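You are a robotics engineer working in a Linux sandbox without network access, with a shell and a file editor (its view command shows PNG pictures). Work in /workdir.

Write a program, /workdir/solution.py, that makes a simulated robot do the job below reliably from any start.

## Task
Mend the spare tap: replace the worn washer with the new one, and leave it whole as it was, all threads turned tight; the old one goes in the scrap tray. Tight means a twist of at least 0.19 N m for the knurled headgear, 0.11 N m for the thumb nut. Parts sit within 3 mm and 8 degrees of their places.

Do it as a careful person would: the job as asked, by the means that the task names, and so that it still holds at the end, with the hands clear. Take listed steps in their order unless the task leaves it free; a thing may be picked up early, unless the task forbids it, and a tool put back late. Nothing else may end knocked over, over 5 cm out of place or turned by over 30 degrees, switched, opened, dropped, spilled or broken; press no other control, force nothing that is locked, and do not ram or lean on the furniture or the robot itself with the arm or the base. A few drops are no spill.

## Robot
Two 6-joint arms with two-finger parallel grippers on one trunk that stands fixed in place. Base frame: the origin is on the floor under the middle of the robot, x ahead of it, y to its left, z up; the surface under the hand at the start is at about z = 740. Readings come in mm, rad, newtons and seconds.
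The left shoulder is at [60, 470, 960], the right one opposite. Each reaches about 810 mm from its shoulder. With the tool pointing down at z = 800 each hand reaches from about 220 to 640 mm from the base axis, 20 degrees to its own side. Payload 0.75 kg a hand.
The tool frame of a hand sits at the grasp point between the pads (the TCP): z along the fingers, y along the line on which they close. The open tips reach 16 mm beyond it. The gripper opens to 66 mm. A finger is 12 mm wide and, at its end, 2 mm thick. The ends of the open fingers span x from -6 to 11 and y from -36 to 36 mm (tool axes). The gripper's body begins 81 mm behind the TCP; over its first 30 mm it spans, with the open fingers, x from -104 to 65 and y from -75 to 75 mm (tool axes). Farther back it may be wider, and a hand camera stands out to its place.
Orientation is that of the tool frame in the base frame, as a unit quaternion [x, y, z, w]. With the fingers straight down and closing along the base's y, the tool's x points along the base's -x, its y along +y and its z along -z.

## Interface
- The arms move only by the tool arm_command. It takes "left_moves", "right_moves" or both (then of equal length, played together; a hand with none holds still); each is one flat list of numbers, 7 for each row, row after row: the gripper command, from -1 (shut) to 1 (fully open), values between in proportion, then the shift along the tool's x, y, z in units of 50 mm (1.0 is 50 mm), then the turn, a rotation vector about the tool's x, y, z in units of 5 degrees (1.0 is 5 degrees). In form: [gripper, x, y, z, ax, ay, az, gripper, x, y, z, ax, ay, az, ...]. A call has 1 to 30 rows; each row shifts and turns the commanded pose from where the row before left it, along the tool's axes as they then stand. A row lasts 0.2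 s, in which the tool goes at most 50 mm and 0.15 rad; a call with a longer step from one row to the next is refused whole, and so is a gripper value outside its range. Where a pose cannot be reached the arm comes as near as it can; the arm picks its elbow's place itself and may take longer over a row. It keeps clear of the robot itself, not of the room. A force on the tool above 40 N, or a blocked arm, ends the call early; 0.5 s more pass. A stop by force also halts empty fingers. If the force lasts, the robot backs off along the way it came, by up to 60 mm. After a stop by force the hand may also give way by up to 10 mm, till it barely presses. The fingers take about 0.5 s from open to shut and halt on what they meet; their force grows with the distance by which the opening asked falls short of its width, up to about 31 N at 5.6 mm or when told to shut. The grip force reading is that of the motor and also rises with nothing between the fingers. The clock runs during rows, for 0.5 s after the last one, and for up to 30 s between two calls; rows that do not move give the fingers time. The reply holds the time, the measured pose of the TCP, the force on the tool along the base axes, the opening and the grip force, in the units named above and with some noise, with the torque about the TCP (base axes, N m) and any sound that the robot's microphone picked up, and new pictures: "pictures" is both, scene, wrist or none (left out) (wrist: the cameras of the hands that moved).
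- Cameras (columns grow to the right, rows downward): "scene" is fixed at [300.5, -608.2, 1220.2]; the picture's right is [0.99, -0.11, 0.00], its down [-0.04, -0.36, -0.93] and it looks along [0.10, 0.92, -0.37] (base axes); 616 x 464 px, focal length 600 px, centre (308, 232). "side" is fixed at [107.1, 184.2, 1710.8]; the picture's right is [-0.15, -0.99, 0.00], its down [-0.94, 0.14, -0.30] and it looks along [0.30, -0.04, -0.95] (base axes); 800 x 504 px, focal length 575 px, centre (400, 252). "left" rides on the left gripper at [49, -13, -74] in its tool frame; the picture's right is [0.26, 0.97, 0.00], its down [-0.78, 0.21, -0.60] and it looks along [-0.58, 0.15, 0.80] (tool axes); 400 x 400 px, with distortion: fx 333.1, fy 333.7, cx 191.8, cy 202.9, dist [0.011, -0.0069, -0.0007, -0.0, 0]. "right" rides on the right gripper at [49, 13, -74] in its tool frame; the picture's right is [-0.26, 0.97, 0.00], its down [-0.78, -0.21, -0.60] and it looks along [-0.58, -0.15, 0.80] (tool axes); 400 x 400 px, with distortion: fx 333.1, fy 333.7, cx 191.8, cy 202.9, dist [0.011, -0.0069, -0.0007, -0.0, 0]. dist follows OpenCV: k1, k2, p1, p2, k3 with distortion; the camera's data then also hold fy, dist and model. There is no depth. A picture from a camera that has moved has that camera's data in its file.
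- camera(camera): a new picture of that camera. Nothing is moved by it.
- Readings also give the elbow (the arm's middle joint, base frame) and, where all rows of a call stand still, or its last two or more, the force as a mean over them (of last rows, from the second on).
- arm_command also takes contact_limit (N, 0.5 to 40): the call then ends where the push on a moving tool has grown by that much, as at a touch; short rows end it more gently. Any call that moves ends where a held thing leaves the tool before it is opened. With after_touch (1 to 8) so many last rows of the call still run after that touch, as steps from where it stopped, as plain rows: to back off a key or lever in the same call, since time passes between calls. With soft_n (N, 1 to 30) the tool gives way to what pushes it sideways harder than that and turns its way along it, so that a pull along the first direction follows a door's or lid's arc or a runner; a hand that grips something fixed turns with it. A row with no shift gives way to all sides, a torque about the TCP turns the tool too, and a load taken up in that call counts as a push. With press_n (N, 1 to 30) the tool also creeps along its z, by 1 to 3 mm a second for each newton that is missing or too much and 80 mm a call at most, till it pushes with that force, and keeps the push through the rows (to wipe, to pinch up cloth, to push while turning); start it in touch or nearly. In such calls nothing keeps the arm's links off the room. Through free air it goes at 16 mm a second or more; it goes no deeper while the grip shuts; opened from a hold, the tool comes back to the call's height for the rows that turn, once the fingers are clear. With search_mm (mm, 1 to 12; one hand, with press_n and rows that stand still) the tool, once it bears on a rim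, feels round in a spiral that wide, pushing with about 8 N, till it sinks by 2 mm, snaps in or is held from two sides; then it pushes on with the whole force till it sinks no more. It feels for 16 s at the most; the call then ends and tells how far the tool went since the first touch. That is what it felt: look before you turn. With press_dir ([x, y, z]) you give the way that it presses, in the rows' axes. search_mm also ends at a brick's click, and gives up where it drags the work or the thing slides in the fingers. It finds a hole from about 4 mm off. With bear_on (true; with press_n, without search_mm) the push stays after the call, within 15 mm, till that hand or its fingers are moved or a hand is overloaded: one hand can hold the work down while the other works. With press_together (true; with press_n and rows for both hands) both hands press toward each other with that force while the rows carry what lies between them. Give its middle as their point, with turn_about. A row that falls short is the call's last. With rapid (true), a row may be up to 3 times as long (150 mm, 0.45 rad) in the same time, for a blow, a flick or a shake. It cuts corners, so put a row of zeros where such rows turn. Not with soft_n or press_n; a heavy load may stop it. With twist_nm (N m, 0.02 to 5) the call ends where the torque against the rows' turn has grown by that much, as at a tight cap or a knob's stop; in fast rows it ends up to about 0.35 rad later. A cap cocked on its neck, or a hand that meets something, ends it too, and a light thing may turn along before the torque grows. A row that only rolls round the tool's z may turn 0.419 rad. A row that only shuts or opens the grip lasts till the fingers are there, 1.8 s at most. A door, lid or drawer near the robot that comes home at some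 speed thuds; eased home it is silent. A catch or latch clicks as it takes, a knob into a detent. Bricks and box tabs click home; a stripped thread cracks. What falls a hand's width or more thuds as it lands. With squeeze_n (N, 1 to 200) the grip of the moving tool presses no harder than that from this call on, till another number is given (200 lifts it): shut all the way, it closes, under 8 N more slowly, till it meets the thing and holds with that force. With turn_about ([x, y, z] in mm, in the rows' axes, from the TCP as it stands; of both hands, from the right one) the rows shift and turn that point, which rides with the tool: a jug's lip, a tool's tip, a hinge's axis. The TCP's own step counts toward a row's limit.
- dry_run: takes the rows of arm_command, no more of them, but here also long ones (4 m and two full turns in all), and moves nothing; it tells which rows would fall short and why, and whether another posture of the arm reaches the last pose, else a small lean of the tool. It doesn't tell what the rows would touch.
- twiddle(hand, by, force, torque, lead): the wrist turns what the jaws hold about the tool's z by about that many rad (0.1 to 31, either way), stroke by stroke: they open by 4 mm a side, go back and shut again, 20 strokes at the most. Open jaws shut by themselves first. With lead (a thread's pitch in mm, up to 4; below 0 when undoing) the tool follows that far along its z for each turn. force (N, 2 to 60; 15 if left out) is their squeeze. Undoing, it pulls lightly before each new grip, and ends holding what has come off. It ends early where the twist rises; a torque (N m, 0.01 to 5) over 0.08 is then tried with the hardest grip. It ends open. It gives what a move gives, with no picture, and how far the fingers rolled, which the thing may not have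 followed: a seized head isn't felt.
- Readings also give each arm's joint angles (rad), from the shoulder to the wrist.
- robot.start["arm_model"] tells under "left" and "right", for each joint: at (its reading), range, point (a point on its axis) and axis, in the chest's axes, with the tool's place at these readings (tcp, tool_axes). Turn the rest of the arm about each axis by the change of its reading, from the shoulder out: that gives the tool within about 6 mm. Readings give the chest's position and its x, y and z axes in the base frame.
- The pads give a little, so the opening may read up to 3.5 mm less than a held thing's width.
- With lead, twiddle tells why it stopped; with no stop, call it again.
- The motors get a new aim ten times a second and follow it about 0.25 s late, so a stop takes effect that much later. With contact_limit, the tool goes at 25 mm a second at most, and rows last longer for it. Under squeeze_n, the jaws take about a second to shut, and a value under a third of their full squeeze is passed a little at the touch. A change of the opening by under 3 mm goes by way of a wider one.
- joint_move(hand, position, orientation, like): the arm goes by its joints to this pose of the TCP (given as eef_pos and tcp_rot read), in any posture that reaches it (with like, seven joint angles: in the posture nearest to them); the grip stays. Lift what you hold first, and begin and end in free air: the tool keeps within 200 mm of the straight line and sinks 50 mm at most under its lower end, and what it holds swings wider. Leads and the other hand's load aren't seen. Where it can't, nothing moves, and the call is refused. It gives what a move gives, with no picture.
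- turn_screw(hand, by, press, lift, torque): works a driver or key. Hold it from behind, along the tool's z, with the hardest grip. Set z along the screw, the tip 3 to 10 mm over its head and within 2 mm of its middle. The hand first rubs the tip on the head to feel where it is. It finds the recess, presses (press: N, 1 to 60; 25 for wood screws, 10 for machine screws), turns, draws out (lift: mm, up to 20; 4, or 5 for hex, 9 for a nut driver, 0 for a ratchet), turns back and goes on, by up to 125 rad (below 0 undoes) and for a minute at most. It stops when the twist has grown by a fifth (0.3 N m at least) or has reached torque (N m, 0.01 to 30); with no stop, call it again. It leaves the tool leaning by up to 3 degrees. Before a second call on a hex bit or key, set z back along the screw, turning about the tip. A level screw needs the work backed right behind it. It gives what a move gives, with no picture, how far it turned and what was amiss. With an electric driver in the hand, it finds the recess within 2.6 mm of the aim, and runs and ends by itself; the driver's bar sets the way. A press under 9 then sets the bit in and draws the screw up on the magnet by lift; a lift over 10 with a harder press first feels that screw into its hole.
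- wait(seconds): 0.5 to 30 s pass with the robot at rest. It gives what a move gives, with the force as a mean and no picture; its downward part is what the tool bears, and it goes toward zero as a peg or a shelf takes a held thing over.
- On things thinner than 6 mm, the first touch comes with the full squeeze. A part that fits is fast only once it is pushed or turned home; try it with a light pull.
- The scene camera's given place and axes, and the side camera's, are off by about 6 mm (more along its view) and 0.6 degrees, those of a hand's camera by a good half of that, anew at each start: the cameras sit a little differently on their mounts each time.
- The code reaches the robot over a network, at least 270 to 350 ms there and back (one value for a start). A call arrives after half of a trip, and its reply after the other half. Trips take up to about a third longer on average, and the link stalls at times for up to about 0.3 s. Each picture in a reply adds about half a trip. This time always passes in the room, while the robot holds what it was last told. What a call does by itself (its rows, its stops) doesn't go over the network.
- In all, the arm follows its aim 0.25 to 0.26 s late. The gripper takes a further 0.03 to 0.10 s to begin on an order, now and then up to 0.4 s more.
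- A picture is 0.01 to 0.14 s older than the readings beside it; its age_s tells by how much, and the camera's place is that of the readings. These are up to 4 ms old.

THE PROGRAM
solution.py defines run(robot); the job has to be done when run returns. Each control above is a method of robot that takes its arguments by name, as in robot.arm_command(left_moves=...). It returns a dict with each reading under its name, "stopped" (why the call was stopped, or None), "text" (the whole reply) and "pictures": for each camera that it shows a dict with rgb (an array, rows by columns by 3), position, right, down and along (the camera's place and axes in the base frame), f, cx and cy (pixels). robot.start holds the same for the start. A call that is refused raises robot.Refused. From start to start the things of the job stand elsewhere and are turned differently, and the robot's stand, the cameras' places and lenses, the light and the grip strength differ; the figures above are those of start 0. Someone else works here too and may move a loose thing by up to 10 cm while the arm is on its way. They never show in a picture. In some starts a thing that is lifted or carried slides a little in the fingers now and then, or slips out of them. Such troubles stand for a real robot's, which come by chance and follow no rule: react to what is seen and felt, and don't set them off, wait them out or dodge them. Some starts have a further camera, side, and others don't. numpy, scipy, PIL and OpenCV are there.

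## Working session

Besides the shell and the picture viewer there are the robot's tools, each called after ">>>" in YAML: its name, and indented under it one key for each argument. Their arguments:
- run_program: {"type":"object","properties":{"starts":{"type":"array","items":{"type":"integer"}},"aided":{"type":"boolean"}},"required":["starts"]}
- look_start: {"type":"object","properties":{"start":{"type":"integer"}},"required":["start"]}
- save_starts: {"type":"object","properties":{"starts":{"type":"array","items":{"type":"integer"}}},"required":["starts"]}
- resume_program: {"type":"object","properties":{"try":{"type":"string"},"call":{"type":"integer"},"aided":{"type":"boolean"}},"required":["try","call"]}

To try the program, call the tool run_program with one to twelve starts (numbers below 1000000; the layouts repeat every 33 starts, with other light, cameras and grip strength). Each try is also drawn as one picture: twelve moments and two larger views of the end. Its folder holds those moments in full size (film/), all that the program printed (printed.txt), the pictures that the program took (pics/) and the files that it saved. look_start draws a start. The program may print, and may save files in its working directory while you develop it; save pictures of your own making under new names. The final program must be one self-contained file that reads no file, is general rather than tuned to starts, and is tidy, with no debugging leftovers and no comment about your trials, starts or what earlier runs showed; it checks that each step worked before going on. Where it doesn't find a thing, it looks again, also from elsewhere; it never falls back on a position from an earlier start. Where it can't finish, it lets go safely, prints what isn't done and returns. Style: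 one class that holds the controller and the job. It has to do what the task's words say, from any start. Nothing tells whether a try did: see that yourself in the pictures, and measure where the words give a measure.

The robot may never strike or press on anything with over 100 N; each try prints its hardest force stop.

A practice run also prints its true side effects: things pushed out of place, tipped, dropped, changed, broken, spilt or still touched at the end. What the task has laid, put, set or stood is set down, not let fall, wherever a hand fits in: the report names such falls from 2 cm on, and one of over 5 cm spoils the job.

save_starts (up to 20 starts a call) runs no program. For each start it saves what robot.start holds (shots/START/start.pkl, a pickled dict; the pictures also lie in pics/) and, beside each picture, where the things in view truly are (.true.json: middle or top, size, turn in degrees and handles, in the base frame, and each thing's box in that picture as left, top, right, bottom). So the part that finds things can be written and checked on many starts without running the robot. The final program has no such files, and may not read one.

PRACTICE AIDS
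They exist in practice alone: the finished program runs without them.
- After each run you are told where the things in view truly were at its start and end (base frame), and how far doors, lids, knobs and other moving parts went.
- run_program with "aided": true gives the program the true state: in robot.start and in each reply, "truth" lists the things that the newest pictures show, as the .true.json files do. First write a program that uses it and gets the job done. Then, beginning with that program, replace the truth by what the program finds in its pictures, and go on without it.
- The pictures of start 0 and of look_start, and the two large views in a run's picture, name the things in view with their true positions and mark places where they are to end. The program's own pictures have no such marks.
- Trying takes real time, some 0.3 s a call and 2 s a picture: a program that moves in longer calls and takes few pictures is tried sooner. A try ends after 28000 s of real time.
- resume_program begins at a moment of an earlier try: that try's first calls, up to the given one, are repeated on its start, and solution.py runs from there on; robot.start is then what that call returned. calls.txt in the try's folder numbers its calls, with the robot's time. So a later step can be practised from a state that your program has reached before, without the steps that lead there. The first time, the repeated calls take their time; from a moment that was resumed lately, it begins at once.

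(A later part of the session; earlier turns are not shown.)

>>> run_program:
  starts: [0,1,2,4,5,6,7,8,9,10,11,12]
  aided: true

```text
start 0: the program ran to its end; ended at 748 s after 340 calls; force stops 0; side effects: none; picture: runs/030_start0/film.png
truly, at the start (base frame, mm): new washer middle [319.0, 146.0, 759.0], turned -176.0 degrees; bell cover middle [436.0, 100.0, 838.0], turned -90.0 degrees; cross handle middle [436.0, 100.0, 870.0], turned -90.0 degrees; thumb nut middle [436.0, 100.0, 885.0], turned -90.0 degrees; scrap top [491.0, 265.0, 744.0], turned -88.0 degrees; scrap tray middle [491.0, 265.0, 753.0], turned -88.0 degrees; red tin middle [391.0, -235.0, 763.0], turned 0.0 degrees
truly, at the end (base frame, mm): new washer middle [436.0, 101.0, 817.0], turned -170.0 degrees; bell cover middle [437.0, 100.0, 838.0], turned -90.0 degrees; cross handle middle [374.0, 222.0, 746.0], turned -54.0 degrees; knurled headgear middle [436.0, 100.0, 848.0], turned -82.0 degrees; thumb nut middle [357.0, 22.0, 748.0], turned -61.0 degrees; worn washer middle [492.0, 265.0, 763.0], turned -71.0 degrees; scrap top [491.0, 265.0, 744.0], turned -88.0 degrees; long spoon middle [334.0, -451.0, 757.0], turned -90.0 degrees; scrap tray middle [491.0, 265.0, 753.0], turned -88.0 degrees; spoon rest middle [334.0, -448.0, 748.0], turned -90.0 degrees; rice rack middle [431.0, -375.0, 755.0], turned -90.0 degrees; divider middle [441.0, -541.0, 755.0], turned -30.0 degrees; red tin middle [391.0, -235.0, 763.0], turned 0.0 degrees; tiffin frame middle [546.0, -450.0, 820.0], turned -90.0 degrees
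Stopped because the bell is not seated. Not done: fitting the bell, fitting the handle, fitting the nut.
calls 340 looks 50 clock 748.3

start 1: the program ran to its end; ended at 803 s after 379 calls; force stops 0; side effects: none; picture: runs/030_start1/film.png
truly, at the start (base frame, mm): new washer middle [454.0, 12.0, 759.0], turned 89.0 degrees; bell cover middle [336.0, 100.0, 838.0], turned -90.0 degrees; cross handle middle [336.0, 100.0, 870.0], turned -90.0 degrees; thumb nut middle [336.0, 100.0, 885.0], turned -90.0 degrees; scrap top [391.0, 265.0, 744.0], turned -88.0 degrees; scrap tray middle [391.0, 265.0, 753.0], turned -88.0 degrees; red tin middle [291.0, -235.0, 763.0], turned 0.0 degrees; yellow tin middle [471.0, -235.0, 763.0], turned 0.0 degrees; tap leaflet middle [633.0, 81.0, 873.0], turned -101.0 degrees
truly, at the end (base frame, mm): new washer middle [337.0, 100.0, 817.0], turned 86.0 degrees; bell cover middle [337.0, 100.0, 838.0], turned -75.0 degrees; cross handle middle [294.0, -1.0, 746.0], turned -122.0 degrees; knurled headgear middle [336.0, 100.0, 848.0], turned -82.0 degrees; thumb nut middle [294.0, 203.0, 748.0], turned -171.0 degrees; worn washer middle [391.0, 266.0, 763.0], turned -68.0 degrees; scrap top [392.0, 264.0, 744.0], turned -88.0 degrees; scrap tray middle [392.0, 264.0, 753.0], turned -88.0 degrees; long spoon middle [234.0, -451.0, 757.0], turned -90.0 degrees; spoon rest middle [234.0, -448.0, 748.0], turned -90.0 degrees; rice rack middle [331.0, -375.0, 755.0], turned -90.0 degrees; divider middle [341.0, -541.0, 755.0], turned -30.0 degrees; red tin middle [291.0, -235.0, 763.0], turned 0.0 degrees; tiffin frame middle [446.0, -450.0, 820.0], turned -90.0 degrees; yellow tin middle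 [471.0, -235.0, 763.0], turned 0.0 degrees; tap leaflet middle [633.0, 81.0, 873.0], turned -101.0 degrees
Stopped because the fingers missed the handle. Not done: fitting the handle, fitting the nut.
calls 379 looks 55 clock 803.1

start 2: the program ran to its end; ended at 983 s after 463 calls; force stops 0; side effects: none; picture: runs/030_start2/film.png
truly, at the start (base frame, mm): new washer middle [243.0, 176.0, 759.0], turned 13.0 degrees; bell cover middle [336.0, 100.0, 838.0], turned -90.0 degrees; cross handle middle [336.0, 100.0, 870.0], turned -90.0 degrees; thumb nut middle [336.0, 100.0, 885.0], turned -90.0 degrees; scrap top [391.0, 265.0, 744.0], turned -88.0 degrees; scrap tray middle [391.0, 265.0, 753.0], turned -88.0 degrees; red tin middle [291.0, -235.0, 763.0], turned 0.0 degrees; yellow tin middle [471.0, -235.0, 763.0], turned 0.0 degrees; tap leaflet middle [671.0, 48.0, 873.0], turned -89.0 degrees
truly, at the end (base frame, mm): new washer middle [336.0, 100.0, 817.0], turned -27.0 degrees; bell cover middle [336.0, 100.0, 838.0], turned -89.0 degrees; cross handle middle [336.0, 100.0, 870.0], turned -129.0 degrees; thumb nut middle [336.0, 100.0, 885.0], turned 7.0 degrees; scrap top [391.0, 265.0, 744.0], turned -88.0 degrees; scrap tray middle [391.0, 265.0, 753.0], turned -88.0 degrees; long spoon middle [234.0, -451.0, 757.0], turned -90.0 degrees; spoon rest middle [234.0, -448.0, 748.0], turned -90.0 degrees; rice rack middle [331.0, -375.0, 755.0], turned -90.0 degrees; divider middle [341.0, -541.0, 755.0], turned -30.0 degrees; red tin middle [291.0, -235.0, 763.0], turned 0.0 degrees; tiffin frame middle [446.0, -450.0, 820.0], turned -90.0 degrees; yellow tin middle [471.0, -235.0, 763.0], turned 0.0 degrees
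The tap is mended.
calls 463 looks 65 clock 982.5

start 4: the program ran to its end; ended at 992 s after 473 calls; force stops 0; side effects: none; picture: runs/030_start4/film.png
truly, at the start (base frame, mm): new washer middle [339.0, 35.0, 759.0], turned 17.0 degrees; bell cover middle [386.0, 150.0, 838.0], turned -90.0 degrees; cross handle middle [386.0, 150.0, 870.0], turned -90.0 degrees; thumb nut middle [386.0, 150.0, 885.0], turned -90.0 degrees; scrap top [441.0, 315.0, 744.0], turned -88.0 degrees; red tin middle [341.0, -185.0, 763.0], turned 0.0 degrees; scrap tray middle [441.0, 315.0, 753.0], turned -88.0 degrees; yellow tin middle [521.0, -185.0, 763.0], turned 0.0 degrees; tap leaflet middle [645.0, 119.0, 873.0], turned -99.0 degrees; rice rack middle [381.0, -325.0, 755.0], turned -90.0 degrees
truly, at the end (base frame, mm): new washer middle [385.0, 150.0, 817.0], turned 125.0 degrees; bell cover middle [385.0, 150.0, 838.0], turned -102.0 degrees; cross handle middle [386.0, 150.0, 870.0], turned -87.0 degrees; thumb nut middle [386.0, 150.0, 885.0], turned 58.0 degrees; worn washer middle [440.0, 313.0, 763.0], turned -79.0 degrees; scrap top [441.0, 315.0, 744.0], turned -88.0 degrees; scrap tray middle [441.0, 315.0, 753.0], turned -88.0 degrees; long spoon middle [284.0, -401.0, 757.0], turned -90.0 degrees; spoon rest middle [284.0, -398.0, 748.0], turned -90.0 degrees; divider middle [391.0, -491.0, 755.0], turned -30.0 degrees; rice rack middle [381.0, -325.0, 755.0], turned -90.0 degrees; tiffin frame middle [496.0, -400.0, 820.0], turned -90.0 degrees; red tin middle [341.0, -185.0, 763.0], turned 0.0 degrees; tap leaflet middle [645.0, 119.0, 873.0], turned -99.0 degrees
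The tap is mended.
calls 473 looks 68 clock 991.6

start 5: the program ran to its end; ended at 831 s after 404 calls; force stops 0; side effects: none; picture: runs/030_start5/film.png
truly, at the start (base frame, mm): new washer middle [506.0, 80.0, 759.0], turned 0.0 degrees; bell cover middle [336.0, 100.0, 838.0], turned -90.0 degrees; cross handle middle [336.0, 100.0, 870.0], turned -90.0 degrees; thumb nut middle [336.0, 100.0, 885.0], turned -90.0 degrees; scrap top [391.0, 265.0, 744.0], turned -88.0 degrees; red tin middle [291.0, -235.0, 763.0], turned 0.0 degrees; yellow tin middle [471.0, -235.0, 763.0], turned 0.0 degrees; scrap tray middle [391.0, 265.0, 753.0], turned -88.0 degrees; tap leaflet middle [658.0, 104.0, 873.0], turned -84.0 degrees; rice rack middle [331.0, -375.0, 755.0], turned -90.0 degrees
truly, at the end (base frame, mm): new washer middle [336.0, 100.0, 817.0], turned 10.0 degrees; bell cover middle [266.0, 187.0, 760.0], turned 150.0 degrees; cross handle middle [290.0, 273.0, 746.0], turned -102.0 degrees; knurled headgear middle [489.0, 140.0, 778.0], turned 131.0 degrees; thumb nut middle [293.0, -6.0, 748.0], turned -112.0 degrees; worn washer middle [388.0, 263.0, 763.0], turned -69.0 degrees; scrap top [391.0, 265.0, 744.0], turned -88.0 degrees; scrap tray middle [391.0, 265.0, 753.0], turned -88.0 degrees; long spoon middle [234.0, -451.0, 757.0], turned -90.0 degrees; spoon rest middle [234.0, -448.0, 748.0], turned -90.0 degrees; rice rack middle [331.0, -375.0, 755.0], turned -90.0 degrees; divider middle [341.0, -541.0, 755.0], turned -30.0 degrees; red tin middle [291.0, -235.0, 763.0], turned 0.0 degrees; tiffin frame middle [446.0, -450.0, 820.0], turned -90.0 degrees; tap leaflet middle [658.0, 104.0, 873.0],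 turned -84.0 degrees; yellow tin middle [471.0, -235.0, 763.0], turned 0.0 degrees
Stopped because the headgear does not go on. Not done: fitting the headgear, fitting the bell, fitting the handle, fitting the nut.
calls 404 looks 51 clock 830.9

start 6: the program ran to its end; ended at 803 s after 384 calls; force stops 0; side effects: none; picture: runs/030_start6/film.png
truly, at the start (base frame, mm): new washer middle [324.0, 78.0, 759.0], turned 50.0 degrees; bell cover middle [436.0, 100.0, 838.0], turned -90.0 degrees; cross handle middle [436.0, 100.0, 870.0], turned -90.0 degrees; thumb nut middle [436.0, 100.0, 885.0], turned -90.0 degrees; scrap top [491.0, 265.0, 744.0], turned -88.0 degrees; red tin middle [391.0, -235.0, 763.0], turned 0.0 degrees; scrap tray middle [491.0, 265.0, 753.0], turned -88.0 degrees; yellow tin middle [571.0, -235.0, 763.0], turned 0.0 degrees; rice rack middle [431.0, -375.0, 755.0], turned -90.0 degrees
truly, at the end (base frame, mm): new washer middle [436.0, 100.0, 817.0], turned 75.0 degrees; bell cover middle [341.0, 299.0, 760.0], turned -80.0 degrees; cross handle middle [375.0, 213.0, 746.0], turned -39.0 degrees; knurled headgear middle [319.0, 146.0, 778.0], turned -159.0 degrees; thumb nut middle [343.0, 10.0, 748.0], turned -79.0 degrees; worn washer middle [491.0, 264.0, 763.0], turned -71.0 degrees; scrap top [492.0, 265.0, 744.0], turned -88.0 degrees; scrap tray middle [492.0, 265.0, 753.0], turned -88.0 degrees; long spoon middle [334.0, -451.0, 757.0], turned -90.0 degrees; spoon rest middle [334.0, -448.0, 748.0], turned -90.0 degrees; rice rack middle [431.0, -375.0, 755.0], turned -90.0 degrees; divider middle [441.0, -541.0, 755.0], turned -30.0 degrees; red tin middle [391.0, -235.0, 763.0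], turned 0.0 degrees; tiffin frame middle [546.0, -450.0, 820.0], turned -90.0 degrees
Stopped because the headgear does not go on. Not done: fitting the headgear, fitting the bell, fitting the handle, fitting the nut.
calls 384 looks 51 clock 803.0

start 7: the program ran to its end; ended at 259 s after 107 calls; force stops 0; side effects: tp handle is still touched; picture: runs/030_start7/film.png
truly, at the start (base frame, mm): new washer middle [242.0, -41.0, 759.0], turned -148.0 degrees; bell cover middle [336.0, 100.0, 838.0], turned -90.0 degrees; cross handle middle [336.0, 100.0, 870.0], turned -90.0 degrees; thumb nut middle [336.0, 100.0, 885.0], turned -90.0 degrees; scrap top [391.0, 265.0, 744.0], turned -88.0 degrees; scrap tray middle [391.0, 265.0, 753.0], turned -88.0 degrees; red tin middle [291.0, -235.0, 763.0], turned 0.0 degrees; tap leaflet middle [622.0, 75.0, 873.0], turned -82.0 degrees; yellow tin middle [471.0, -235.0, 763.0], turned 0.0 degrees
truly, at the end (base frame, mm): new washer middle [242.0, -41.0, 759.0], turned -148.0 degrees; bell cover middle [336.0, 100.0, 838.0], turned -90.0 degrees; cross handle middle [335.0, 101.0, 903.0], turned -90.0 degrees; knurled headgear middle [336.0, 100.0, 848.0], turned -90.0 degrees; thumb nut middle [290.0, 217.0, 748.0], turned 25.0 degrees; scrap top [391.0, 265.0, 744.0], turned -88.0 degrees; scrap tray middle [391.0, 265.0, 753.0], turned -88.0 degrees; tap leaflet middle [622.0, 75.0, 873.0], turned -82.0 degrees; long spoon middle [234.0, -451.0, 757.0], turned -90.0 degrees; spoon rest middle [234.0, -448.0, 748.0], turned -90.0 degrees; rice rack middle [331.0, -375.0, 755.0], turned -90.0 degrees; red tin middle [291.0, -235.0, 763.0], turned 0.0 degrees; divider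 middle [341.0, -541.0, 755.0], turned -30.0 degrees; tiffin frame middle [446.0, -450.0, 820.0], turned -90.0 degrees; yellow tin middle [471.0, -235.0, 763.0], turned 0.0 degrees
Stopped because a place is out of reach. Not done: taking off the handle, taking off the bell, taking off the headgear, taking off the worn washer, fitting the new washer, fitting the headgear, fitting the bell, fitting the handle, fitting the nut.
~^^
  File "/workdir/dev/dbg2.py", line 79, in g
    r=f(s,*a,**k)
  File "/workdir/dev/job.py", line 717, in withdraw
    self.stand(self.free_place(self.held))
               ~~~~~~~~~~~~~~~^^^^^^^^^^^
  File "/workdir/dev/dbg2.py", line 79, in g
    r=f(s,*a,**k)
  File "/workdir/dev/job.py", line 403, in free_place
    options.append(self.roomiest(choices, heights, PARTS[name].opening))
                   ~~~~~~~~~~~~~^^^^^^^^^^^^^^^^^^^^^^^^^^^^^^^^^^^^^^^
  File "/workdir/dev/job.py", line 385, in roomiest
    raise Setback("a place is out of reach")
geo.Setback: a place is out of reach

calls 107 looks 21 clock 258.6

start 8: the program ran to its end; ended at 1041 s after 488 calls; force stops 0; side effects: none; picture: runs/030_start8/film.png
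truly, at the start (base frame, mm): new washer middle [289.0, -33.0, 759.0], turned -42.0 degrees; bell cover middle [336.0, 100.0, 838.0], turned -90.0 degrees; cross handle middle [336.0, 100.0, 870.0], turned -90.0 degrees; thumb nut middle [336.0, 100.0, 885.0], turned -90.0 degrees; scrap top [391.0, 265.0, 744.0], turned -88.0 degrees; scrap tray middle [391.0, 265.0, 753.0], turned -88.0 degrees; red tin middle [291.0, -235.0, 763.0], turned 0.0 degrees; tap leaflet middle [612.0, 85.0, 873.0], turned -95.0 degrees; yellow tin middle [471.0, -235.0, 763.0], turned 0.0 degrees
truly, at the end (base frame, mm): new washer middle [336.0, 99.0, 817.0], turned -30.0 degrees; bell cover middle [335.0, 99.0, 838.0], turned -85.0 degrees; cross handle middle [336.0, 100.0, 870.0], turned -82.0 degrees; knurled headgear middle [336.0, 100.0, 848.0], turned -83.0 degrees; thumb nut middle [336.0, 100.0, 885.0], turned 58.0 degrees; worn washer middle [391.0, 266.0, 763.0], turned -68.0 degrees; scrap top [391.0, 265.0, 744.0], turned -88.0 degrees; scrap tray middle [391.0, 265.0, 753.0], turned -88.0 degrees; long spoon middle [234.0, -451.0, 757.0], turned -90.0 degrees; spoon rest middle [234.0, -448.0, 748.0], turned -90.0 degrees; rice rack middle [331.0, -375.0, 755.0], turned -90.0 degrees; divider middle [341.0, -541.0, 755.0], turned -30.0 degrees; red tin middle [291.0, -235.0, 763.0], turned 0.0 degrees; tiffin frame middle [446.0, -450.0, 820.0], turned -90.0 degrees; tap leaflet middle [612.0, 85.0, 873.0], turned -95.0 degrees; yellow tin middle [471.0, -235.0, 763.0], turned 0.0 degrees
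The tap is mended.
calls 488 looks 68 clock 1040.7

start 9: the program ran to its end; ended at 950 s after 461 calls; force stops 0; side effects: none; picture: runs/030_start9/film.png
truly, at the start (base frame, mm): new washer middle [268.0, 58.0, 759.0], turned 90.0 degrees; bell cover middle [386.0, 150.0, 838.0], turned -90.0 degrees; cross handle middle [386.0, 150.0, 870.0], turned -90.0 degrees; thumb nut middle [386.0, 150.0, 885.0], turned -90.0 degrees; scrap top [441.0, 315.0, 744.0], turned -88.0 degrees; red tin middle [341.0, -185.0, 763.0], turned 0.0 degrees; scrap tray middle [441.0, 315.0, 753.0], turned -88.0 degrees; yellow tin middle [521.0, -185.0, 763.0], turned 0.0 degrees; rice rack middle [381.0, -325.0, 755.0], turned -90.0 degrees
truly, at the end (base frame, mm): new washer middle [386.0, 149.0, 817.0], turned 123.0 degrees; bell cover middle [386.0, 151.0, 838.0], turned -90.0 degrees; cross handle middle [386.0, 150.0, 870.0], turned -63.0 degrees; thumb nut middle [386.0, 150.0, 885.0], turned 68.0 degrees; worn washer middle [439.0, 315.0, 763.0], turned -68.0 degrees; scrap top [443.0, 314.0, 744.0], turned -88.0 degrees; scrap tray middle [443.0, 314.0, 753.0], turned -88.0 degrees; long spoon middle [284.0, -401.0, 757.0], turned -90.0 degrees; spoon rest middle [284.0, -398.0, 748.0], turned -90.0 degrees; divider middle [391.0, -491.0, 755.0], turned -30.0 degrees; rice rack middle [381.0, -325.0, 755.0], turned -90.0 degrees; tiffin frame middle [496.0, -400.0, 820.0], turned -90.0 degrees; red tin middle [341.0, -185.0, 763.0], turned 0.0 degrees; tap leaflet middle [681.0, 148.0, 873.0], turned -89.0 degrees
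The tap is mended.
calls 461 looks 66 clock 949.8

start 10: the program ran to its end; ended at 970 s after 459 calls; force stops 0; side effects: none; picture: runs/030_start10/film.png
truly, at the start (base frame, mm): new washer middle [348.0, -4.0, 759.0], turned -83.0 degrees; bell cover middle [386.0, 100.0, 838.0], turned -90.0 degrees; cross handle middle [386.0, 100.0, 870.0], turned -90.0 degrees; thumb nut middle [386.0, 100.0, 885.0], turned -90.0 degrees; scrap top [441.0, 265.0, 744.0], turned -88.0 degrees; red tin middle [341.0, -235.0, 763.0], turned 0.0 degrees; yellow tin middle [521.0, -235.0, 763.0], turned 0.0 degrees; tap leaflet middle [629.0, 121.0, 873.0], turned -88.0 degrees; scrap tray middle [441.0, 265.0, 753.0], turned -88.0 degrees; rice rack middle [381.0, -375.0, 755.0], turned -90.0 degrees
truly, at the end (base frame, mm): new washer middle [386.0, 100.0, 817.0], turned -73.0 degrees; bell cover middle [386.0, 100.0, 838.0], turned -105.0 degrees; cross handle middle [386.0, 100.0, 870.0], turned -78.0 degrees; thumb nut middle [386.0, 100.0, 885.0], turned 65.0 degrees; worn washer middle [439.0, 265.0, 763.0], turned -115.0 degrees; scrap top [441.0, 265.0, 744.0], turned -88.0 degrees; scrap tray middle [441.0, 265.0, 753.0], turned -88.0 degrees; long spoon middle [284.0, -451.0, 757.0], turned -90.0 degrees; spoon rest middle [284.0, -448.0, 748.0], turned -90.0 degrees; rice rack middle [381.0, -375.0, 755.0], turned -90.0 degrees; red tin middle [341.0, -235.0, 763.0], turned 0.0 degrees; divider middle [391.0, -541.0, 755.0], turned -30.0 degrees; tiffin frame middle [496.0, -450.0, 820.0], turned -90.0 degrees; tap leaflet middle [629.0, 121.0, 873.0], turned -88.0 degrees
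The tap is mended.
calls 459 looks 65 clock 969.8

start 11: the program ran to its end; ended at 807 s after 374 calls; force stops 0; side effects: none; picture: runs/030_start11/film.png
truly, at the start (base frame, mm): new washer middle [401.0, 10.0, 759.0], turned -33.0 degrees; bell cover middle [336.0, 100.0, 838.0], turned -90.0 degrees; cross handle middle [336.0, 100.0, 870.0], turned -90.0 degrees; thumb nut middle [336.0, 100.0, 885.0], turned -90.0 degrees; scrap top [391.0, 265.0, 744.0], turned -88.0 degrees; red tin middle [291.0, -235.0, 763.0], turned 0.0 degrees; yellow tin middle [471.0, -235.0, 763.0], turned 0.0 degrees; tap leaflet middle [629.0, 86.0, 873.0], turned -97.0 degrees; scrap tray middle [391.0, 265.0, 753.0], turned -88.0 degrees; rice rack middle [331.0, -375.0, 755.0], turned -90.0 degrees
truly, at the end (base frame, mm): new washer middle [336.0, 100.0, 817.0], turned 115.0 degrees; bell cover middle [486.0, 177.0, 760.0], turned -173.0 degrees; cross handle middle [287.0, 250.0, 746.0], turned -134.0 degrees; knurled headgear middle [257.0, 172.0, 778.0], turned 61.0 degrees; thumb nut middle [294.0, -4.0, 748.0], turned -111.0 degrees; worn washer middle [393.0, 266.0, 763.0], turned -64.0 degrees; scrap top [393.0, 264.0, 744.0], turned -88.0 degrees; scrap tray middle [393.0, 264.0, 753.0], turned -88.0 degrees; long spoon middle [234.0, -451.0, 757.0], turned -90.0 degrees; spoon rest middle [234.0, -448.0, 748.0], turned -90.0 degrees; rice rack middle [331.0, -375.0, 755.0], turned -90.0 degrees; divider middle [341.0, -541.0, 755.0], turned -30.0 degrees; red tin middle [291.0, -235.0, 763.0], turned 0.0 degrees; tiffin frame middle [446.0, -450.0, 820.0], turned -90.0 degrees; tap leaflet middle [629.0, 86.0, 873.0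], turned -97.0 degrees; yellow tin middle [471.0, -235.0, 763.0], turned 0.0 degrees
Stopped because the headgear does not go on. Not done: fitting the headgear, fitting the bell, fitting the handle, fitting the nut.
calls 374 looks 51 clock 807.1

start 12: the program ran to its end; ended at 728 s after 337 calls; force stops 0; side effects: none; picture: runs/030_start12/film.png
truly, at the start (base frame, mm): new washer middle [372.0, 136.0, 759.0], turned 165.0 degrees; bell cover middle [436.0, 100.0, 838.0], turned -90.0 degrees; cross handle middle [436.0, 100.0, 870.0], turned -90.0 degrees; knurled headgear middle [436.0, 100.0, 848.0], turned -90.0 degrees; thumb nut middle [436.0, 100.0, 885.0], turned -90.0 degrees; scrap top [491.0, 265.0, 744.0], turned -88.0 degrees; red tin middle [391.0, -235.0, 763.0], turned 0.0 degrees; yellow tin middle [571.0, -235.0, 763.0], turned 0.0 degrees; scrap tray middle [491.0, 265.0, 753.0], turned -88.0 degrees; rice rack middle [431.0, -375.0, 755.0], turned -90.0 degrees; tap leaflet middle [691.0, 118.0, 873.0], turned -97.0 degrees
truly, at the end (base frame, mm): new washer middle [364.0, 162.0, 759.0], turned 169.0 degrees; bell cover middle [387.0, 305.0, 760.0], turned -72.0 degrees; cross handle middle [373.0, 225.0, 746.0], turned -54.0 degrees; knurled headgear middle [315.0, 119.0, 778.0], turned -168.0 degrees; thumb nut middle [345.0, 36.0, 748.0], turned -73.0 degrees; worn washer middle [491.0, 264.0, 763.0], turned -71.0 degrees; scrap top [491.0, 265.0, 744.0], turned -88.0 degrees; scrap tray middle [491.0, 265.0, 753.0], turned -88.0 degrees; long spoon middle [334.0, -451.0, 757.0], turned -90.0 degrees; spoon rest middle [334.0, -448.0, 748.0], turned -90.0 degrees; rice rack middle [431.0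, -375.0, 755.0], turned -90.0 degrees; red tin middle [391.0, -235.0, 763.0], turned 0.0 degrees; divider middle [441.0, -541.0, 755.0], turned -30.0 degrees
Stopped because the new washer does not go on. Not done: fitting the new washer, fitting the headgear, fitting the bell, fitting the handle, fitting the nut.
calls 337 looks 50 clock 727.5
```

```bash
cd /workdir; ls; wc -l dev/*.py tools/*; cat solution.py; cat dev/geo.py
```

```text
dev
pics
runs
shots
solution.py
start0
tmp
tools
    78 dev/ba.py
    49 dev/base.py
   410 dev/core.py
   410 dev/core_old.py
    72 dev/dbg.py
    97 dev/dbg2.py
   105 dev/geo.py
   739 dev/job.py
    22 dev/kin.py
   367 dev/see.py
    37 dev/vis.py
     8 tools/dr.py
    12 tools/grid.py
     3 tools/lg.sh
    15 tools/mont.py
    12 tools/moved.py
    19 tools/plot.py
    10 tools/summ.py
    11 tools/truths.py
    31 tools/vw.py
  2507 total
import sys; sys.path.insert(0,'/workdir/dev')
from dbg2 import run
"""Mends the spare tap: strips it, swaps the washer and builds it up again, with the left hand and its camera.

Lengths are in mm and angles in rad. Poses are 4 x 4 matrices, in the base frame unless said otherwise.
"""
from functools import partial
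from types import SimpleNamespace

import cv2
import numpy as np
from scipy import ndimage
from scipy.optimize import least_squares
from scipy.spatial.transform import Rotation

BENCH = 740.0
UP = np.array([0.0, 0.0, 1.0])
OPEN = 66.0
FINGERTIP = 16.0
STROKE = np.radians(300)

MOVING = [0, 1, 3, 4, 5, 6]  # the readings of the six joints that move
FINE = [1, 3, 4, 5]  # shoulder and wrist: enough for small corrections, and free of the elbow's stick-slip
SAG = np.array([0, -7, 2.5, 8, -4, -3]) / 1000  # the middle of the band within which a joint trails its aim
STICK = np.array([4, 13, 8.5, 1, 1, 4]) / 1000  # half that band for a joint at rest
SLIDE = np.array([3.5, 10, 6, 1, 1, 4]) / 1000  # and for one that moves


def part(seat, hold, ahead, width, opening, gates, thread=None):
    """seat: height of its foot on the tap; hold, ahead: where the TCP stands above and behind its foot;
    width, opening: of the fingers on it and around it; gates: the heights at which it has to find a hole."""
    return SimpleNamespace(seat=seat, hold=hold, ahead=ahead, width=width, opening=opening, gates=gates, thread=thread)


PARTS = {
    "nut": part(136.5, 20, 0.5, 21.8, 36, [145.5], SimpleNamespace(pitch=1, length=6.5, tight=0.11)),
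    "handle": part(124, 18, 3, 30.6, 50, [146, 136]),
    "bell": part(78, 29, 2, 47.3, 66, [106, 92]),
    "headgear": part(70, 28, 0.5, 37.2, 52, [97, 78], SimpleNamespace(pitch=2, length=6, tight=0.19)),
    "worn washer": part(58, 41, 2.5, 10.5, 30, [78]),
    "new washer": part(58, 41, 2.5, 10.5, 30, [78]),
}


class Setback(Exception):
    """A step did not work."""


# ---- geometry

def turn(vector):
    return cv2.Rodrigues(np.asarray(vector, float))[0]


def turn_of(matrix):
    return Rotation.from_matrix(matrix).as_rotvec()


def frame(position=(0, 0, 0), axes=np.eye(3)):
    pose = np.eye(4)
    pose[:3, :3], pose[:3, 3] = axes, position
    return pose


def carry(pose, points):
    return np.asarray(points, float) @ pose[:3, :3].T + pose[:3, 3]


def nudged(pose, step):
    return frame(pose[:3, 3] + step[:3], turn(step[3:]) @ pose[:3, :3])


def gap(pose, other):
    return np.r_[pose[:3, 3] - other[:3, 3], turn_of(pose[:3, :3] @ other[:3, :3].T)]


def square(axes):
    u, _, vt = np.linalg.svd(np.array(axes, float).T)
    return u @ vt


def upright(position, yaw=0.0):
    return frame(position, turn(UP * yaw))


def downward(position, yaw):
    return upright(position, yaw) @ np.diag([-1.0, 1.0, -1.0, 1.0])


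def yaw_of(pose):
    return np.arctan2(-pose[0, 1], pose[1, 1])


def raised(pose, height):
    return frame(UP * height) @ pose


def at_height(pose, height):
    return raised(pose, BENCH + height - pose[2, 3])


def apart(point, other):
    return np.linalg.norm((point - other)[..., :2], axis=-1)


def wrap(angle, period=2 * np.pi):
    return (angle + period / 2) % period - period / 2
```

```bash
cd /workdir; cat dev/see.py
```

```text
from geo import *


def lathe(*profile):
    """Points of a convex turned body, given as (radius, height) pairs."""
    angles = np.arange(48) * np.pi / 24
    return np.vstack([np.c_[r * np.cos(angles), r * np.sin(angles), np.full(48, z)] for r, z in profile])


def block(xs, ys, zs, rounding=None):
    corners = np.array(np.meshgrid(xs, ys, zs), float).reshape(3, -1).T
    return corners if rounding is None else (corners[:, None] + rounding[::3]).reshape(-1, 3)


def ball(radius):
    return lathe(*[(radius * np.cos(a), radius * np.sin(a)) for a in np.linspace(-1.4, 1.4, 7)])


def cross(base):
    arm = block((10, 26.3), (-1.9, 1.9), (base + 4.1, base + 7.9), ball(3.7))
    arms = [("red", arm @ turn(UP * k * np.pi / 2)) for k in range(4)]
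    return [("red", lathe((11.5, base), (11.5, base + 12.4)))] + arms


def washer(colour, foot):
    return [(colour, lathe((12.6, 6), (12.6, 8))), (foot, lathe((12.5, 0), (12.5, 6))),
            (colour, lathe((5.6, 8), (5.6, 38), (4.6, 39)))]


# A shape is a list of convex pieces, each with its colour (None: any), standing on z = 0.
SHAPES = {
    "nut": [("brass", lathe((11.4, 0), (11.4, 14), (7, 16))), ("blue", lathe((6.05, 16.5)))],
    "handle": cross(0) + [(None, block((-4.9, 4.9), (-4.9, 4.9), (12.5,)))],
    "bell": [("pale", lathe((17, 36.3), (13, 39), (7, 40))), ("dull", lathe((7, 40.1))),
             (None, lathe((24, 0), (24, 24), (21, 33), (17, 36.3)))],
    "headgear": [("brass", lathe((19.2, 8), (19.2, 22))), ("brass", lathe((13, 0), (13, 8))),
                 ("brass", lathe((12, 22), (12, 35), (9, 38))), ("brass", lathe((6, 38), (6, 54))),
                 ("brass", block((-4, 4), (-4, 4), (54, 66))), ("brass", lathe((2.9, 66), (2.9, 75), (2, 76)))],
    "worn washer": washer("green", None),
    "new washer": washer("brass", None),
    "tray": [("dark", block((-32, 32), (-49.5, 49.5), (0, 26), lathe((10, 0))))],
    "body": [("blue", block((-30, 95), (-45, 45), (0, 5))), ("blue", block((18, 42), (-67, 67), (0, 3))),
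             (None, lathe((20, 5), (25, 72), (25, 78))), (None, lathe((27, 5), (18, 66)) + [62, 0, 0]),
             (None, block((0, 62), (-18, 18), (25, 70))), ("brass", block((-55, -25), (-4, 4), (50, 58))),
             (None, block((-75, -20), (-11, 11), (25, 60)))],
}
SHAPES["spindle"] = SHAPES["headgear"][:2:-1]
SHAPES["tap"] = SHAPES["body"] + cross(124) + [(None, lathe((24, 78), (24, 112))), (None, lathe((12, 137), (12, 153)))]


def height_of(name):
    return max(points[:, 2].max() for _, points in SHAPES[name])


def radius_of(name):
    return max(np.hypot(points[:, 0], points[:, 1]).max() for _, points in SHAPES[name])


def rests(name):
    """The ways in which a thing may stand on the bench."""
    yaws = np.arange(0, {"handle": 90, "tray": 180, "tap": 360}.get(name, 1), 15)
    return [upright(UP * BENCH, yaw) for yaw in np.radians(yaws)]


def ramp(values, low, high):
    return np.clip((values - low) / (high - low), 0, 1)


def colour_maps(smooth):
    """How much each pixel looks like each material, with the bench's wood as the white balance."""
    r, g, b = smooth.transpose(2, 0, 1)
    wooden = (r > 1.27 * b) & (r < 2.2 * b) & (r < 1.45 * g) & (g > 60)
    levels = np.log(smooth + 6)
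    r, light, b = (levels - np.median(levels[wooden] if wooden.sum() > 500 else levels.reshape(-1, 3), axis=0)).transpose(2, 0, 1)
    warm, yellow = r - light, light - b
    red, blue = ramp(warm, 0.3, 0.6), ramp(-yellow, 0.26, 0.42)
    grey = ramp(-yellow - warm, 0.12, 0.24) * (1 - blue)
    pale = grey * ramp(light, -0.6, -0.3)
    glare = ramp(g, 215, 240) * ramp(light, 0.3, 0.45) * np.maximum(ramp(yellow, -0.14, -0.08), ramp(cv2.blur(pale, (61, 61)), 0.25, 0.15))
    return {"red": red, "blue": blue, "green": ramp(-warm, 0.24, 0.4) * ramp(yellow, -0.25, -0.15),
            "brass": np.maximum(ramp(yellow, 0.06, 0.26) * (1 - red) * ramp(warm, -0.3, -0.2), glare),
            "pale": pale, "dull": 1 - pale, "dark": grey * ramp(-light, -0.1, 0.1),
            "wood": ramp(-abs(yellow) - abs(warm), -0.2, -0.14) * ramp(light, -0.8, -0.6)}


def make_view(picture):
    rgb = np.asarray(picture["rgb"], np.float32)
    smooth = cv2.GaussianBlur(rgb, (0, 0), 0.7)
    return SimpleNamespace(
        smooth=smooth, maps=colour_maps(smooth),
        given=frame(picture["position"], square([picture[k] for k in ("right", "down", "along")])),
        focal=np.array([picture["f"], picture.get("fy", picture["f"])]),
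        centre=np.array([picture["cx"], picture["cy"]]), dist=np.array(picture.get("dist", np.zeros(5)), float))


def finger_depths(view, camera, width):
    """For each pixel, the depth at which a finger blocks the sight; camera is in the tool's frame."""
    pixels = np.indices(view.smooth.shape[:2])[::-1].transpose(1, 2, 0)
    rays = np.dstack([(pixels - view.centre) / view.focal, np.ones(pixels.shape[:2])]) @ camera[:3, :3].T
    depths = np.full(pixels.shape[:2], np.inf)
    for side in (-1, 1):
        faces = np.array([[0, -side, -0.09], [0, side, 0.42], [-1, 0, 0.34], [1, 0, 0.24], [0, 0, 1]])
        limits = np.array([-1.2 - width / 2, 9.2 + width / 2, 7.5, 12.8, 16])
        slopes = rays @ faces.T
        crossings = (limits - faces @ camera[:3, 3]) / np.where(slopes == 0, 1e-9, slopes)
        near, far = np.where(slopes < 0, crossings, 0).max(-1), np.where(slopes < 0, np.inf, crossings).min(-1)
        depths = np.minimum(depths, np.where(near < far, near, np.inf))
    return depths


def project(view, points, camera=None):
    camera = view.pose if camera is None else camera
    local = (np.asarray(points, float) - camera[:3, 3]) @ camera[:3, :3]
    depth = np.maximum(local[..., 2], 1.0)
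    x, y = np.clip(local[..., 0] / depth, -2, 2), np.clip(local[..., 1] / depth, -2, 2)
    k1, k2, p1, p2, k3 = view.dist
    r = x * x + y * y
    gain = 1 + r * (k1 + r * (k2 + r * k3))
    bent = [x * gain + 2 * p1 * x * y + p2 * (r + 2 * x * x), y * gain + p1 * (r + 2 * y * y) + 2 * p2 * x * y]
    return np.stack(bent, -1) * view.focal + view.centre


def on_level(view, pixel, height):
    flat = cv2.undistortPoints(((np.asarray(pixel, float) - view.centre) / view.focal).reshape(1, 1, 2), np.eye(3), view.dist)
    ray = view.pose[:3, :3] @ np.r_[flat.ravel(), 1]
    return view.pose[:3, 3] + ray * (height - view.pose[2, 3]) / min(ray[2], -0.05)


def depth_of(points, camera):
    return (points - camera[:3, 3]) @ camera[:3, 2]


def sample(image, pixels, order=1):
    return ndimage.map_coordinates(image, [pixels[..., 1], pixels[..., 0]], order=order, mode="nearest")


def inside(view, pixels):
    return ((pixels > 3) & (pixels < np.array(view.smooth.shape[1::-1]) - 4)).all(-1)


def find_edges(view, camera, points, tangents, reach, signal, inner, outer, channels=None):
    """Looks across an outline (inside on the tangent's left) for a drop in signal from an inner to an outer area.
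    The edge is then put where the channels (or else the signal) change fastest."""
    pixels = project(view, points, camera)
    along = project(view, points + 0.1 * tangents, camera) - pixels
    normals = along[:, ::-1] * [-1, 1] / (np.linalg.norm(along, axis=1, keepdims=True) + 1e-9)
    steps = np.arange(-reach - 3, reach + 3.01, 0.5)
    track = pixels[:, None] + normals[:, None] * steps[:, None]
    values = sample(signal, track)
    drop = np.roll(values, 2, 1) - np.roll(values, -2, 1)
    valid = (np.roll(sample(inner, track), 5, 1) > 0.5) & (np.roll(sample(outer, track), -5, 1) > 0.5)
    valid &= inside(view, track) & (drop >= np.roll(drop, 1, 1)) & (drop >= np.roll(drop, -1, 1))
    valid[:, :6] = valid[:, -6:] = False
    best = np.where(valid, drop * (1 - 0.4 * abs(steps) / reach), 0).argmax(1)
    rows = np.arange(len(best))
    found = valid[rows, best] & (drop[rows, best] > 0.04)
    change = sum(np.gradient(sample(channel, track), axis=1) ** 2 for channel in channels or [signal])
    best = (change * (abs(np.arange(len(steps)) - best[:, None]) <= 3)).argmax(1).clip(1, len(steps) - 2)
    before, peak, after = (change[rows, best + i] for i in (-1, 0, 1))
    shift = steps[best] + 0.25 * np.clip((before - after) / (before - 2 * peak + after - 1e-9), -1, 1)
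    return np.c_[points, pixels + normals * shift[:, None], normals][found & (peak >= before) & (peak >= after)]


def misfit(view, camera, edges):
    return ((project(view, edges[:, :3], camera) - edges[:, 3:5]) * edges[:, 5:]).sum(1)


def line(start, end, count, trim=0.08):
    start, end = np.array(start, float), np.array(end, float)
    points = start + (end - start) * np.linspace(trim, 1 - trim, count)[:, None]
    return points, np.tile((end - start) / np.linalg.norm(end - start), (count, 1))


def ring(centre, radius):
    spokes = lathe((1, 0))[::3]
    return np.array(centre) + radius * spokes, np.cross(UP, spokes)


def outline(pieces):
    return [np.vstack(column) for column in zip(*pieces)]


def plate_edges(view, camera, reach):
    """Edges of the blue base plate, its lugs, its screws and the nut's blue dot; camera is in the tap's frame."""
    sides = []
    for x0, x1, y0, y1, top, skip in ((-30, 95, -44.9, 44.9, 5, None), (18, 42, 45, 67, 3.1, 0), (18, 42, -67, -45, 3.1, 2)):
        corners = np.array([[x0, y0], [x1, y0], [x1, y1], [x0, y1], [x0, y0]], float)
        for i in set(range(4)) - {skip}:
            a, b = corners[i:i + 2]
            height = 1.9 if (camera[:2, 3] - a) @ [b[1] - a[1], a[0] - b[0]] > 0 else top
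            sides.append(line([*a, height], [*b, height], int(np.linalg.norm(b - a) / 3.3)))
    red, blueness = view.smooth[..., 0] / 255, (view.smooth[..., 2] - view.smooth[..., 0]) / 255
    blue, wood = view.maps["blue"], view.maps["wood"]
    screws = outline([ring((30, y, 6.4), 4.45) for y in (-57, 57)])
    return np.vstack([find_edges(view, camera, *outline(sides), reach, blueness, blue, wood),
                      find_edges(view, camera, *screws, reach, red, red + 0.15, blue),
                      find_edges(view, camera, *ring((0, 0, 153), 6), reach, blueness, blue, 1 - blue)])


def finger_edges(view, camera, reach):
    pieces = []
    for side in (-1, 1):
        path = np.array([[12.5, 10.4, -4.7], [8.45, 2, 15.3], [8.45, 0, 15.3], [-1.5, 0, 15.3], [-8.3, 1.8, -4.7]])
        path[:, 1] = side * (path[:, 1] + view.width / 2)
        pieces += [line(*path[i:i + 2][::side], 10, 0.15) for i in (0, 2, 3)]
    light = view.smooth.max(-1) / 255
    return find_edges(view, camera, *outline(pieces), reach, -light, 0.775 - light, light + 0.165)


def draw(view, camera, shape):
    """Which piece of a shape shows at each pixel (-1: none), and the corners of each piece's outline."""
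    labels, hulls = np.full(view.smooth.shape[:2], -1, np.int16), {}
    offsets = [points.mean(0) - camera[:3, 3] for _, points in shape]
    for index in np.argsort([-abs(offset[2]) - 0.01 * np.linalg.norm(offset) for offset in offsets]):
        points = shape[index][1]
        pixels = project(view, points, camera)
        hull = cv2.convexHull(pixels.astype(np.float32), clockwise=True, returnPoints=False).ravel()
        cv2.fillConvexPoly(labels, np.rint(pixels[hull] * 16).astype(np.int32), int(index), shift=4)
        hulls[index] = points[hull]
    return labels, hulls


def shape_edges(view, camera, reach, shape):
    """The edges found where a shape's pieces border on another colour."""
    labels, hulls = draw(view, camera, shape)
    names = np.array([name or "any" for name, _ in shape] + ["around"])
    spacing = 2.5 * depth_of(np.zeros(3), camera) / view.focal[0]
    edges = [np.zeros((0, 7))]
    for index, hull in hulls.items():
        name = names[index]
        if name == "any":
            continue
        loop = np.vstack([hull, hull[:1]])
        way = np.r_[0, np.linalg.norm(np.diff(loop, axis=0), axis=1).cumsum()]
        marks = np.arange(0, way[-1], spacing)
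        points, ahead = (np.transpose([np.interp(marks + on, way, column, period=way[-1]) for column in loop.T]) for on in (0, 0.2))
        pixels = project(view, points, camera)
        along = project(view, ahead, camera) - pixels
        across = 2 * along[:, ::-1] * [-1, 1] / (np.linalg.norm(along, axis=1, keepdims=True) + 1e-9)
        beyond = names[sample(labels, pixels + across, 0)]
        shown = (sample(labels, pixels - across, 0) == index) & (beyond != name) & (beyond != "any")
        shown &= (beyond == "around") | (index > 0)
        shown &= sample(view.blocked, pixels, 0) > depth_of(points, camera)
        colour = view.maps[name]
        edges.append(find_edges(view, camera, points[shown], (ahead - points)[shown] * 5, reach,
                                colour, colour, 1 - colour, cv2.split(view.smooth)))
    return np.vstack(edges)


def stencil(view, camera, shape):
    """The areas (colour, mask) that a shape would show, and the band around it."""
    labels = draw(view, camera, shape)[0]
    names = np.array([name or "any" for name, _ in shape] + ["around"])
    areas = [(name, (names == name)[labels]) for name in sorted(set(names) - {"any", "around"})]
    away = cv2.distanceTransform((labels < 0).astype(np.uint8), cv2.DIST_L2, 3)
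    return areas, (away > 1) & (away < 2.5 + 3 * view.focal[0] / max(depth_of(np.zeros(3), camera), 50))


def likeness(view, camera, shape):
    """From 0 to 1: how well the picture agrees with a shape; camera is in the shape's frame."""
    areas, band = stencil(view, camera, shape)
    middle = shape[0][1].mean(0)
    clear = view.blocked > depth_of(middle, camera) + 10
    if not inside(view, project(view, middle, camera)) or not (band & clear).any():
        return 0.0
    shares = [view.maps[name][area & clear].sum() / max((area & clear).sum(), 0.5 * area.sum(), 1) for name, area in areas]
    framed = inside(view, project(view, np.vstack([points for _, points in shape]), camera)).mean()
    return float(np.prod(shares) ** (1 / len(shares)) * (1 - view.maps[shape[0][0]][band & clear].mean()) * framed ** 0.5)


def fit_pose(view, guess, doubt, measure, reaches, camera_of=lambda pose: pose, noise=0.33):
    """Moves a pose, by about doubt at most, until a known outline lies on the edges in a picture."""
    x = np.zeros(6)
    for reach in reaches:
        edges = measure(view, camera_of(nudged(guess, x * doubt)), reach)
        if len(edges) < 12:
            return None

        def residuals(x):
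            return np.r_[misfit(view, camera_of(nudged(guess, x * doubt)), edges) * 2 / reach / noise, x]
        x = least_squares(residuals, x, loss="soft_l1", max_nfev=20).x
    pose = nudged(guess, x * doubt)
    errors = misfit(view, camera_of(pose), edges)
    good = abs(errors) < 2.5 * noise
    return SimpleNamespace(pose=pose, edges=edges[good], errors=errors[good], count=good.sum(), share=good.mean())


def weighed(view, fit, scatter):
    """A fitted camera pose, freed of its first guess, and a matrix that turns a departure from it into deviations."""
    steps = np.r_[0.01, 0.01, 0.01, 1e-4, 1e-4, 1e-4]
    slopes = np.array([misfit(view, nudged(fit.pose, step), fit.edges) - fit.errors for step in np.diag(steps)]).T / steps / 0.3
    information = slopes.T @ slopes + np.diag(1e-4 / scatter ** 2)
    weight = np.linalg.inv(np.linalg.inv(information) + np.diag(scatter ** 2))
    return nudged(fit.pose, -np.linalg.solve(information, slopes.T @ fit.errors / 0.3)), np.linalg.cholesky((weight + weight.T) / 2).T


def fit_shape(view, shape, guess, doubt, camera, reaches):
    """The fitted pose of a shape, given in the same frame as the camera, with its likeness."""
    def camera_of(pose):
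        return np.linalg.inv(pose) @ camera
    fit = fit_pose(view, guess, doubt, partial(shape_edges, shape=shape), reaches, camera_of, 0.8)
    pose = fit.pose if fit else guess
    return SimpleNamespace(pose=pose, score=likeness(view, camera_of(pose), shape) if fit else 0.0, fit=fit)


def slide(view, shape, pose):
    """Shifts a shape along the bench to where its colours match best nearby."""
    areas, band = stencil(view, np.linalg.inv(pose) @ view.pose, shape)
    left, top, width, height = cv2.boundingRect(band.astype(np.uint8))
    if not width:
        return 0.0, pose
    margin = min(width, height) // 3 + 4
    layers = [(name, area / max(area.sum(), 1) / len(areas)) for name, area in areas] + [(shape[0][0], band / -band.sum())]
    response = 0
    for name, weights in layers:
        colour = np.pad(np.where(np.isinf(view.blocked), view.maps[name], 0.3), margin, constant_values=0.3)
        response = response + cv2.matchTemplate(
            colour[top:top + height + 2 * margin, left:left + width + 2 * margin].astype(np.float32),
            weights[top:top + height, left:left + width].astype(np.float32), cv2.TM_CCORR)
    _, score, _, corner = cv2.minMaxLoc(response)
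    middle = carry(pose, shape[0][1].mean(0))
    return score, frame(on_level(view, project(view, middle) + corner - margin, middle[2]) - middle) @ pose


def locate(view, shape, rests):
    """The likely poses, best first, of a shape that rests in one of the given ways."""
    name, points = shape[0]
    middle = carry(rests[0], points.mean(0))
    size = 0.25 * np.ptp(points, axis=0).max() * view.focal[0] / (view.pose[2, 3] - middle[2])
    heat = cv2.GaussianBlur(view.maps[name] * np.isinf(view.blocked).astype(np.float32), (0, 0), size)
    peaks = np.argwhere((heat == ndimage.maximum_filter(heat, int(3 * size) + 1)) & (heat > 0.2))
    found = []
    for pixel in sorted(peaks, key=lambda peak: -heat[tuple(peak)])[:10]:
        spot = on_level(view, pixel[::-1], middle[2])
        starts = [frame((spot - carry(rest, points.mean(0))) * [1, 1, 0]) @ rest for rest in rests]
        score, pose = max((slide(view, shape, start) for start in starts), key=lambda result: result[0])
        if score > 0.25:
            doubt = np.r_[5, 5, 1e-3, 1e-5, 1e-5, 0.15 if len(rests) > 1 else 1e-5]
            found.append(fit_shape(view, shape, slide(view, shape, pose)[1], doubt, view.pose, (6, 3, 2)))
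    return sorted(found, key=lambda sighting: -sighting.score)


def screen(view, shape, pose):
    """Counts what lies behind a known thing, and the thing itself, as hidden."""
    covered = cv2.dilate((draw(view, np.linalg.inv(pose) @ view.pose, shape)[0] >= 0).astype(np.uint8), np.ones((7, 7)))
    view.blocked = np.where(covered, 0, view.blocked)


def square_scores(view, camera, angles):
    """How well the edges of the spindle's square show at each turn; camera is in the headgear's frame."""
    scores, light = [], np.log(view.smooth.sum(-1) + 30)
    for angle in angles:
        corners = np.array([[4, 4, 0], [-4, 4, 0], [-4, -4, 0], [4, -4, 0]]) @ turn(-UP * angle)
        facing = [(camera[:3, 3] - (a + b) / 2) @ (a + b) > 0 for a, b in zip(corners, np.roll(corners, -1, 0))]
        pieces = []
        for i, (a, b) in enumerate(zip(corners, np.roll(corners, -1, 0))):
            pieces += [line(a + UP * z, b + UP * z, 10, 0.1) for z in (54, 65.7) if facing[i]]
            pieces += [line(a + UP * 54, a + UP * 66, 10, 0.1)] * int(facing[i] or facing[i - 1])
        points, tangents = outline(pieces)
        pixels = project(view, points, camera)
        along = project(view, points + 0.1 * tangents, camera) - pixels
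        normals = along[:, ::-1] * [-1, 1] / np.linalg.norm(along, axis=1, keepdims=True)
        track = sample(light, pixels[:, None] + normals[:, None] * np.arange(-3, 3.1, 0.5)[:, None])
        steps = np.clip(track[:, 3:] - track[:, :-3], -0.25, 0.25).reshape(len(pieces), 10, -1)
        lengths = np.linalg.norm(along, axis=1).reshape(-1, 10).mean(1)
        scores.append(np.average(abs(steps.mean(1)).max(1), weights=lengths))
    return np.array(scores)
```

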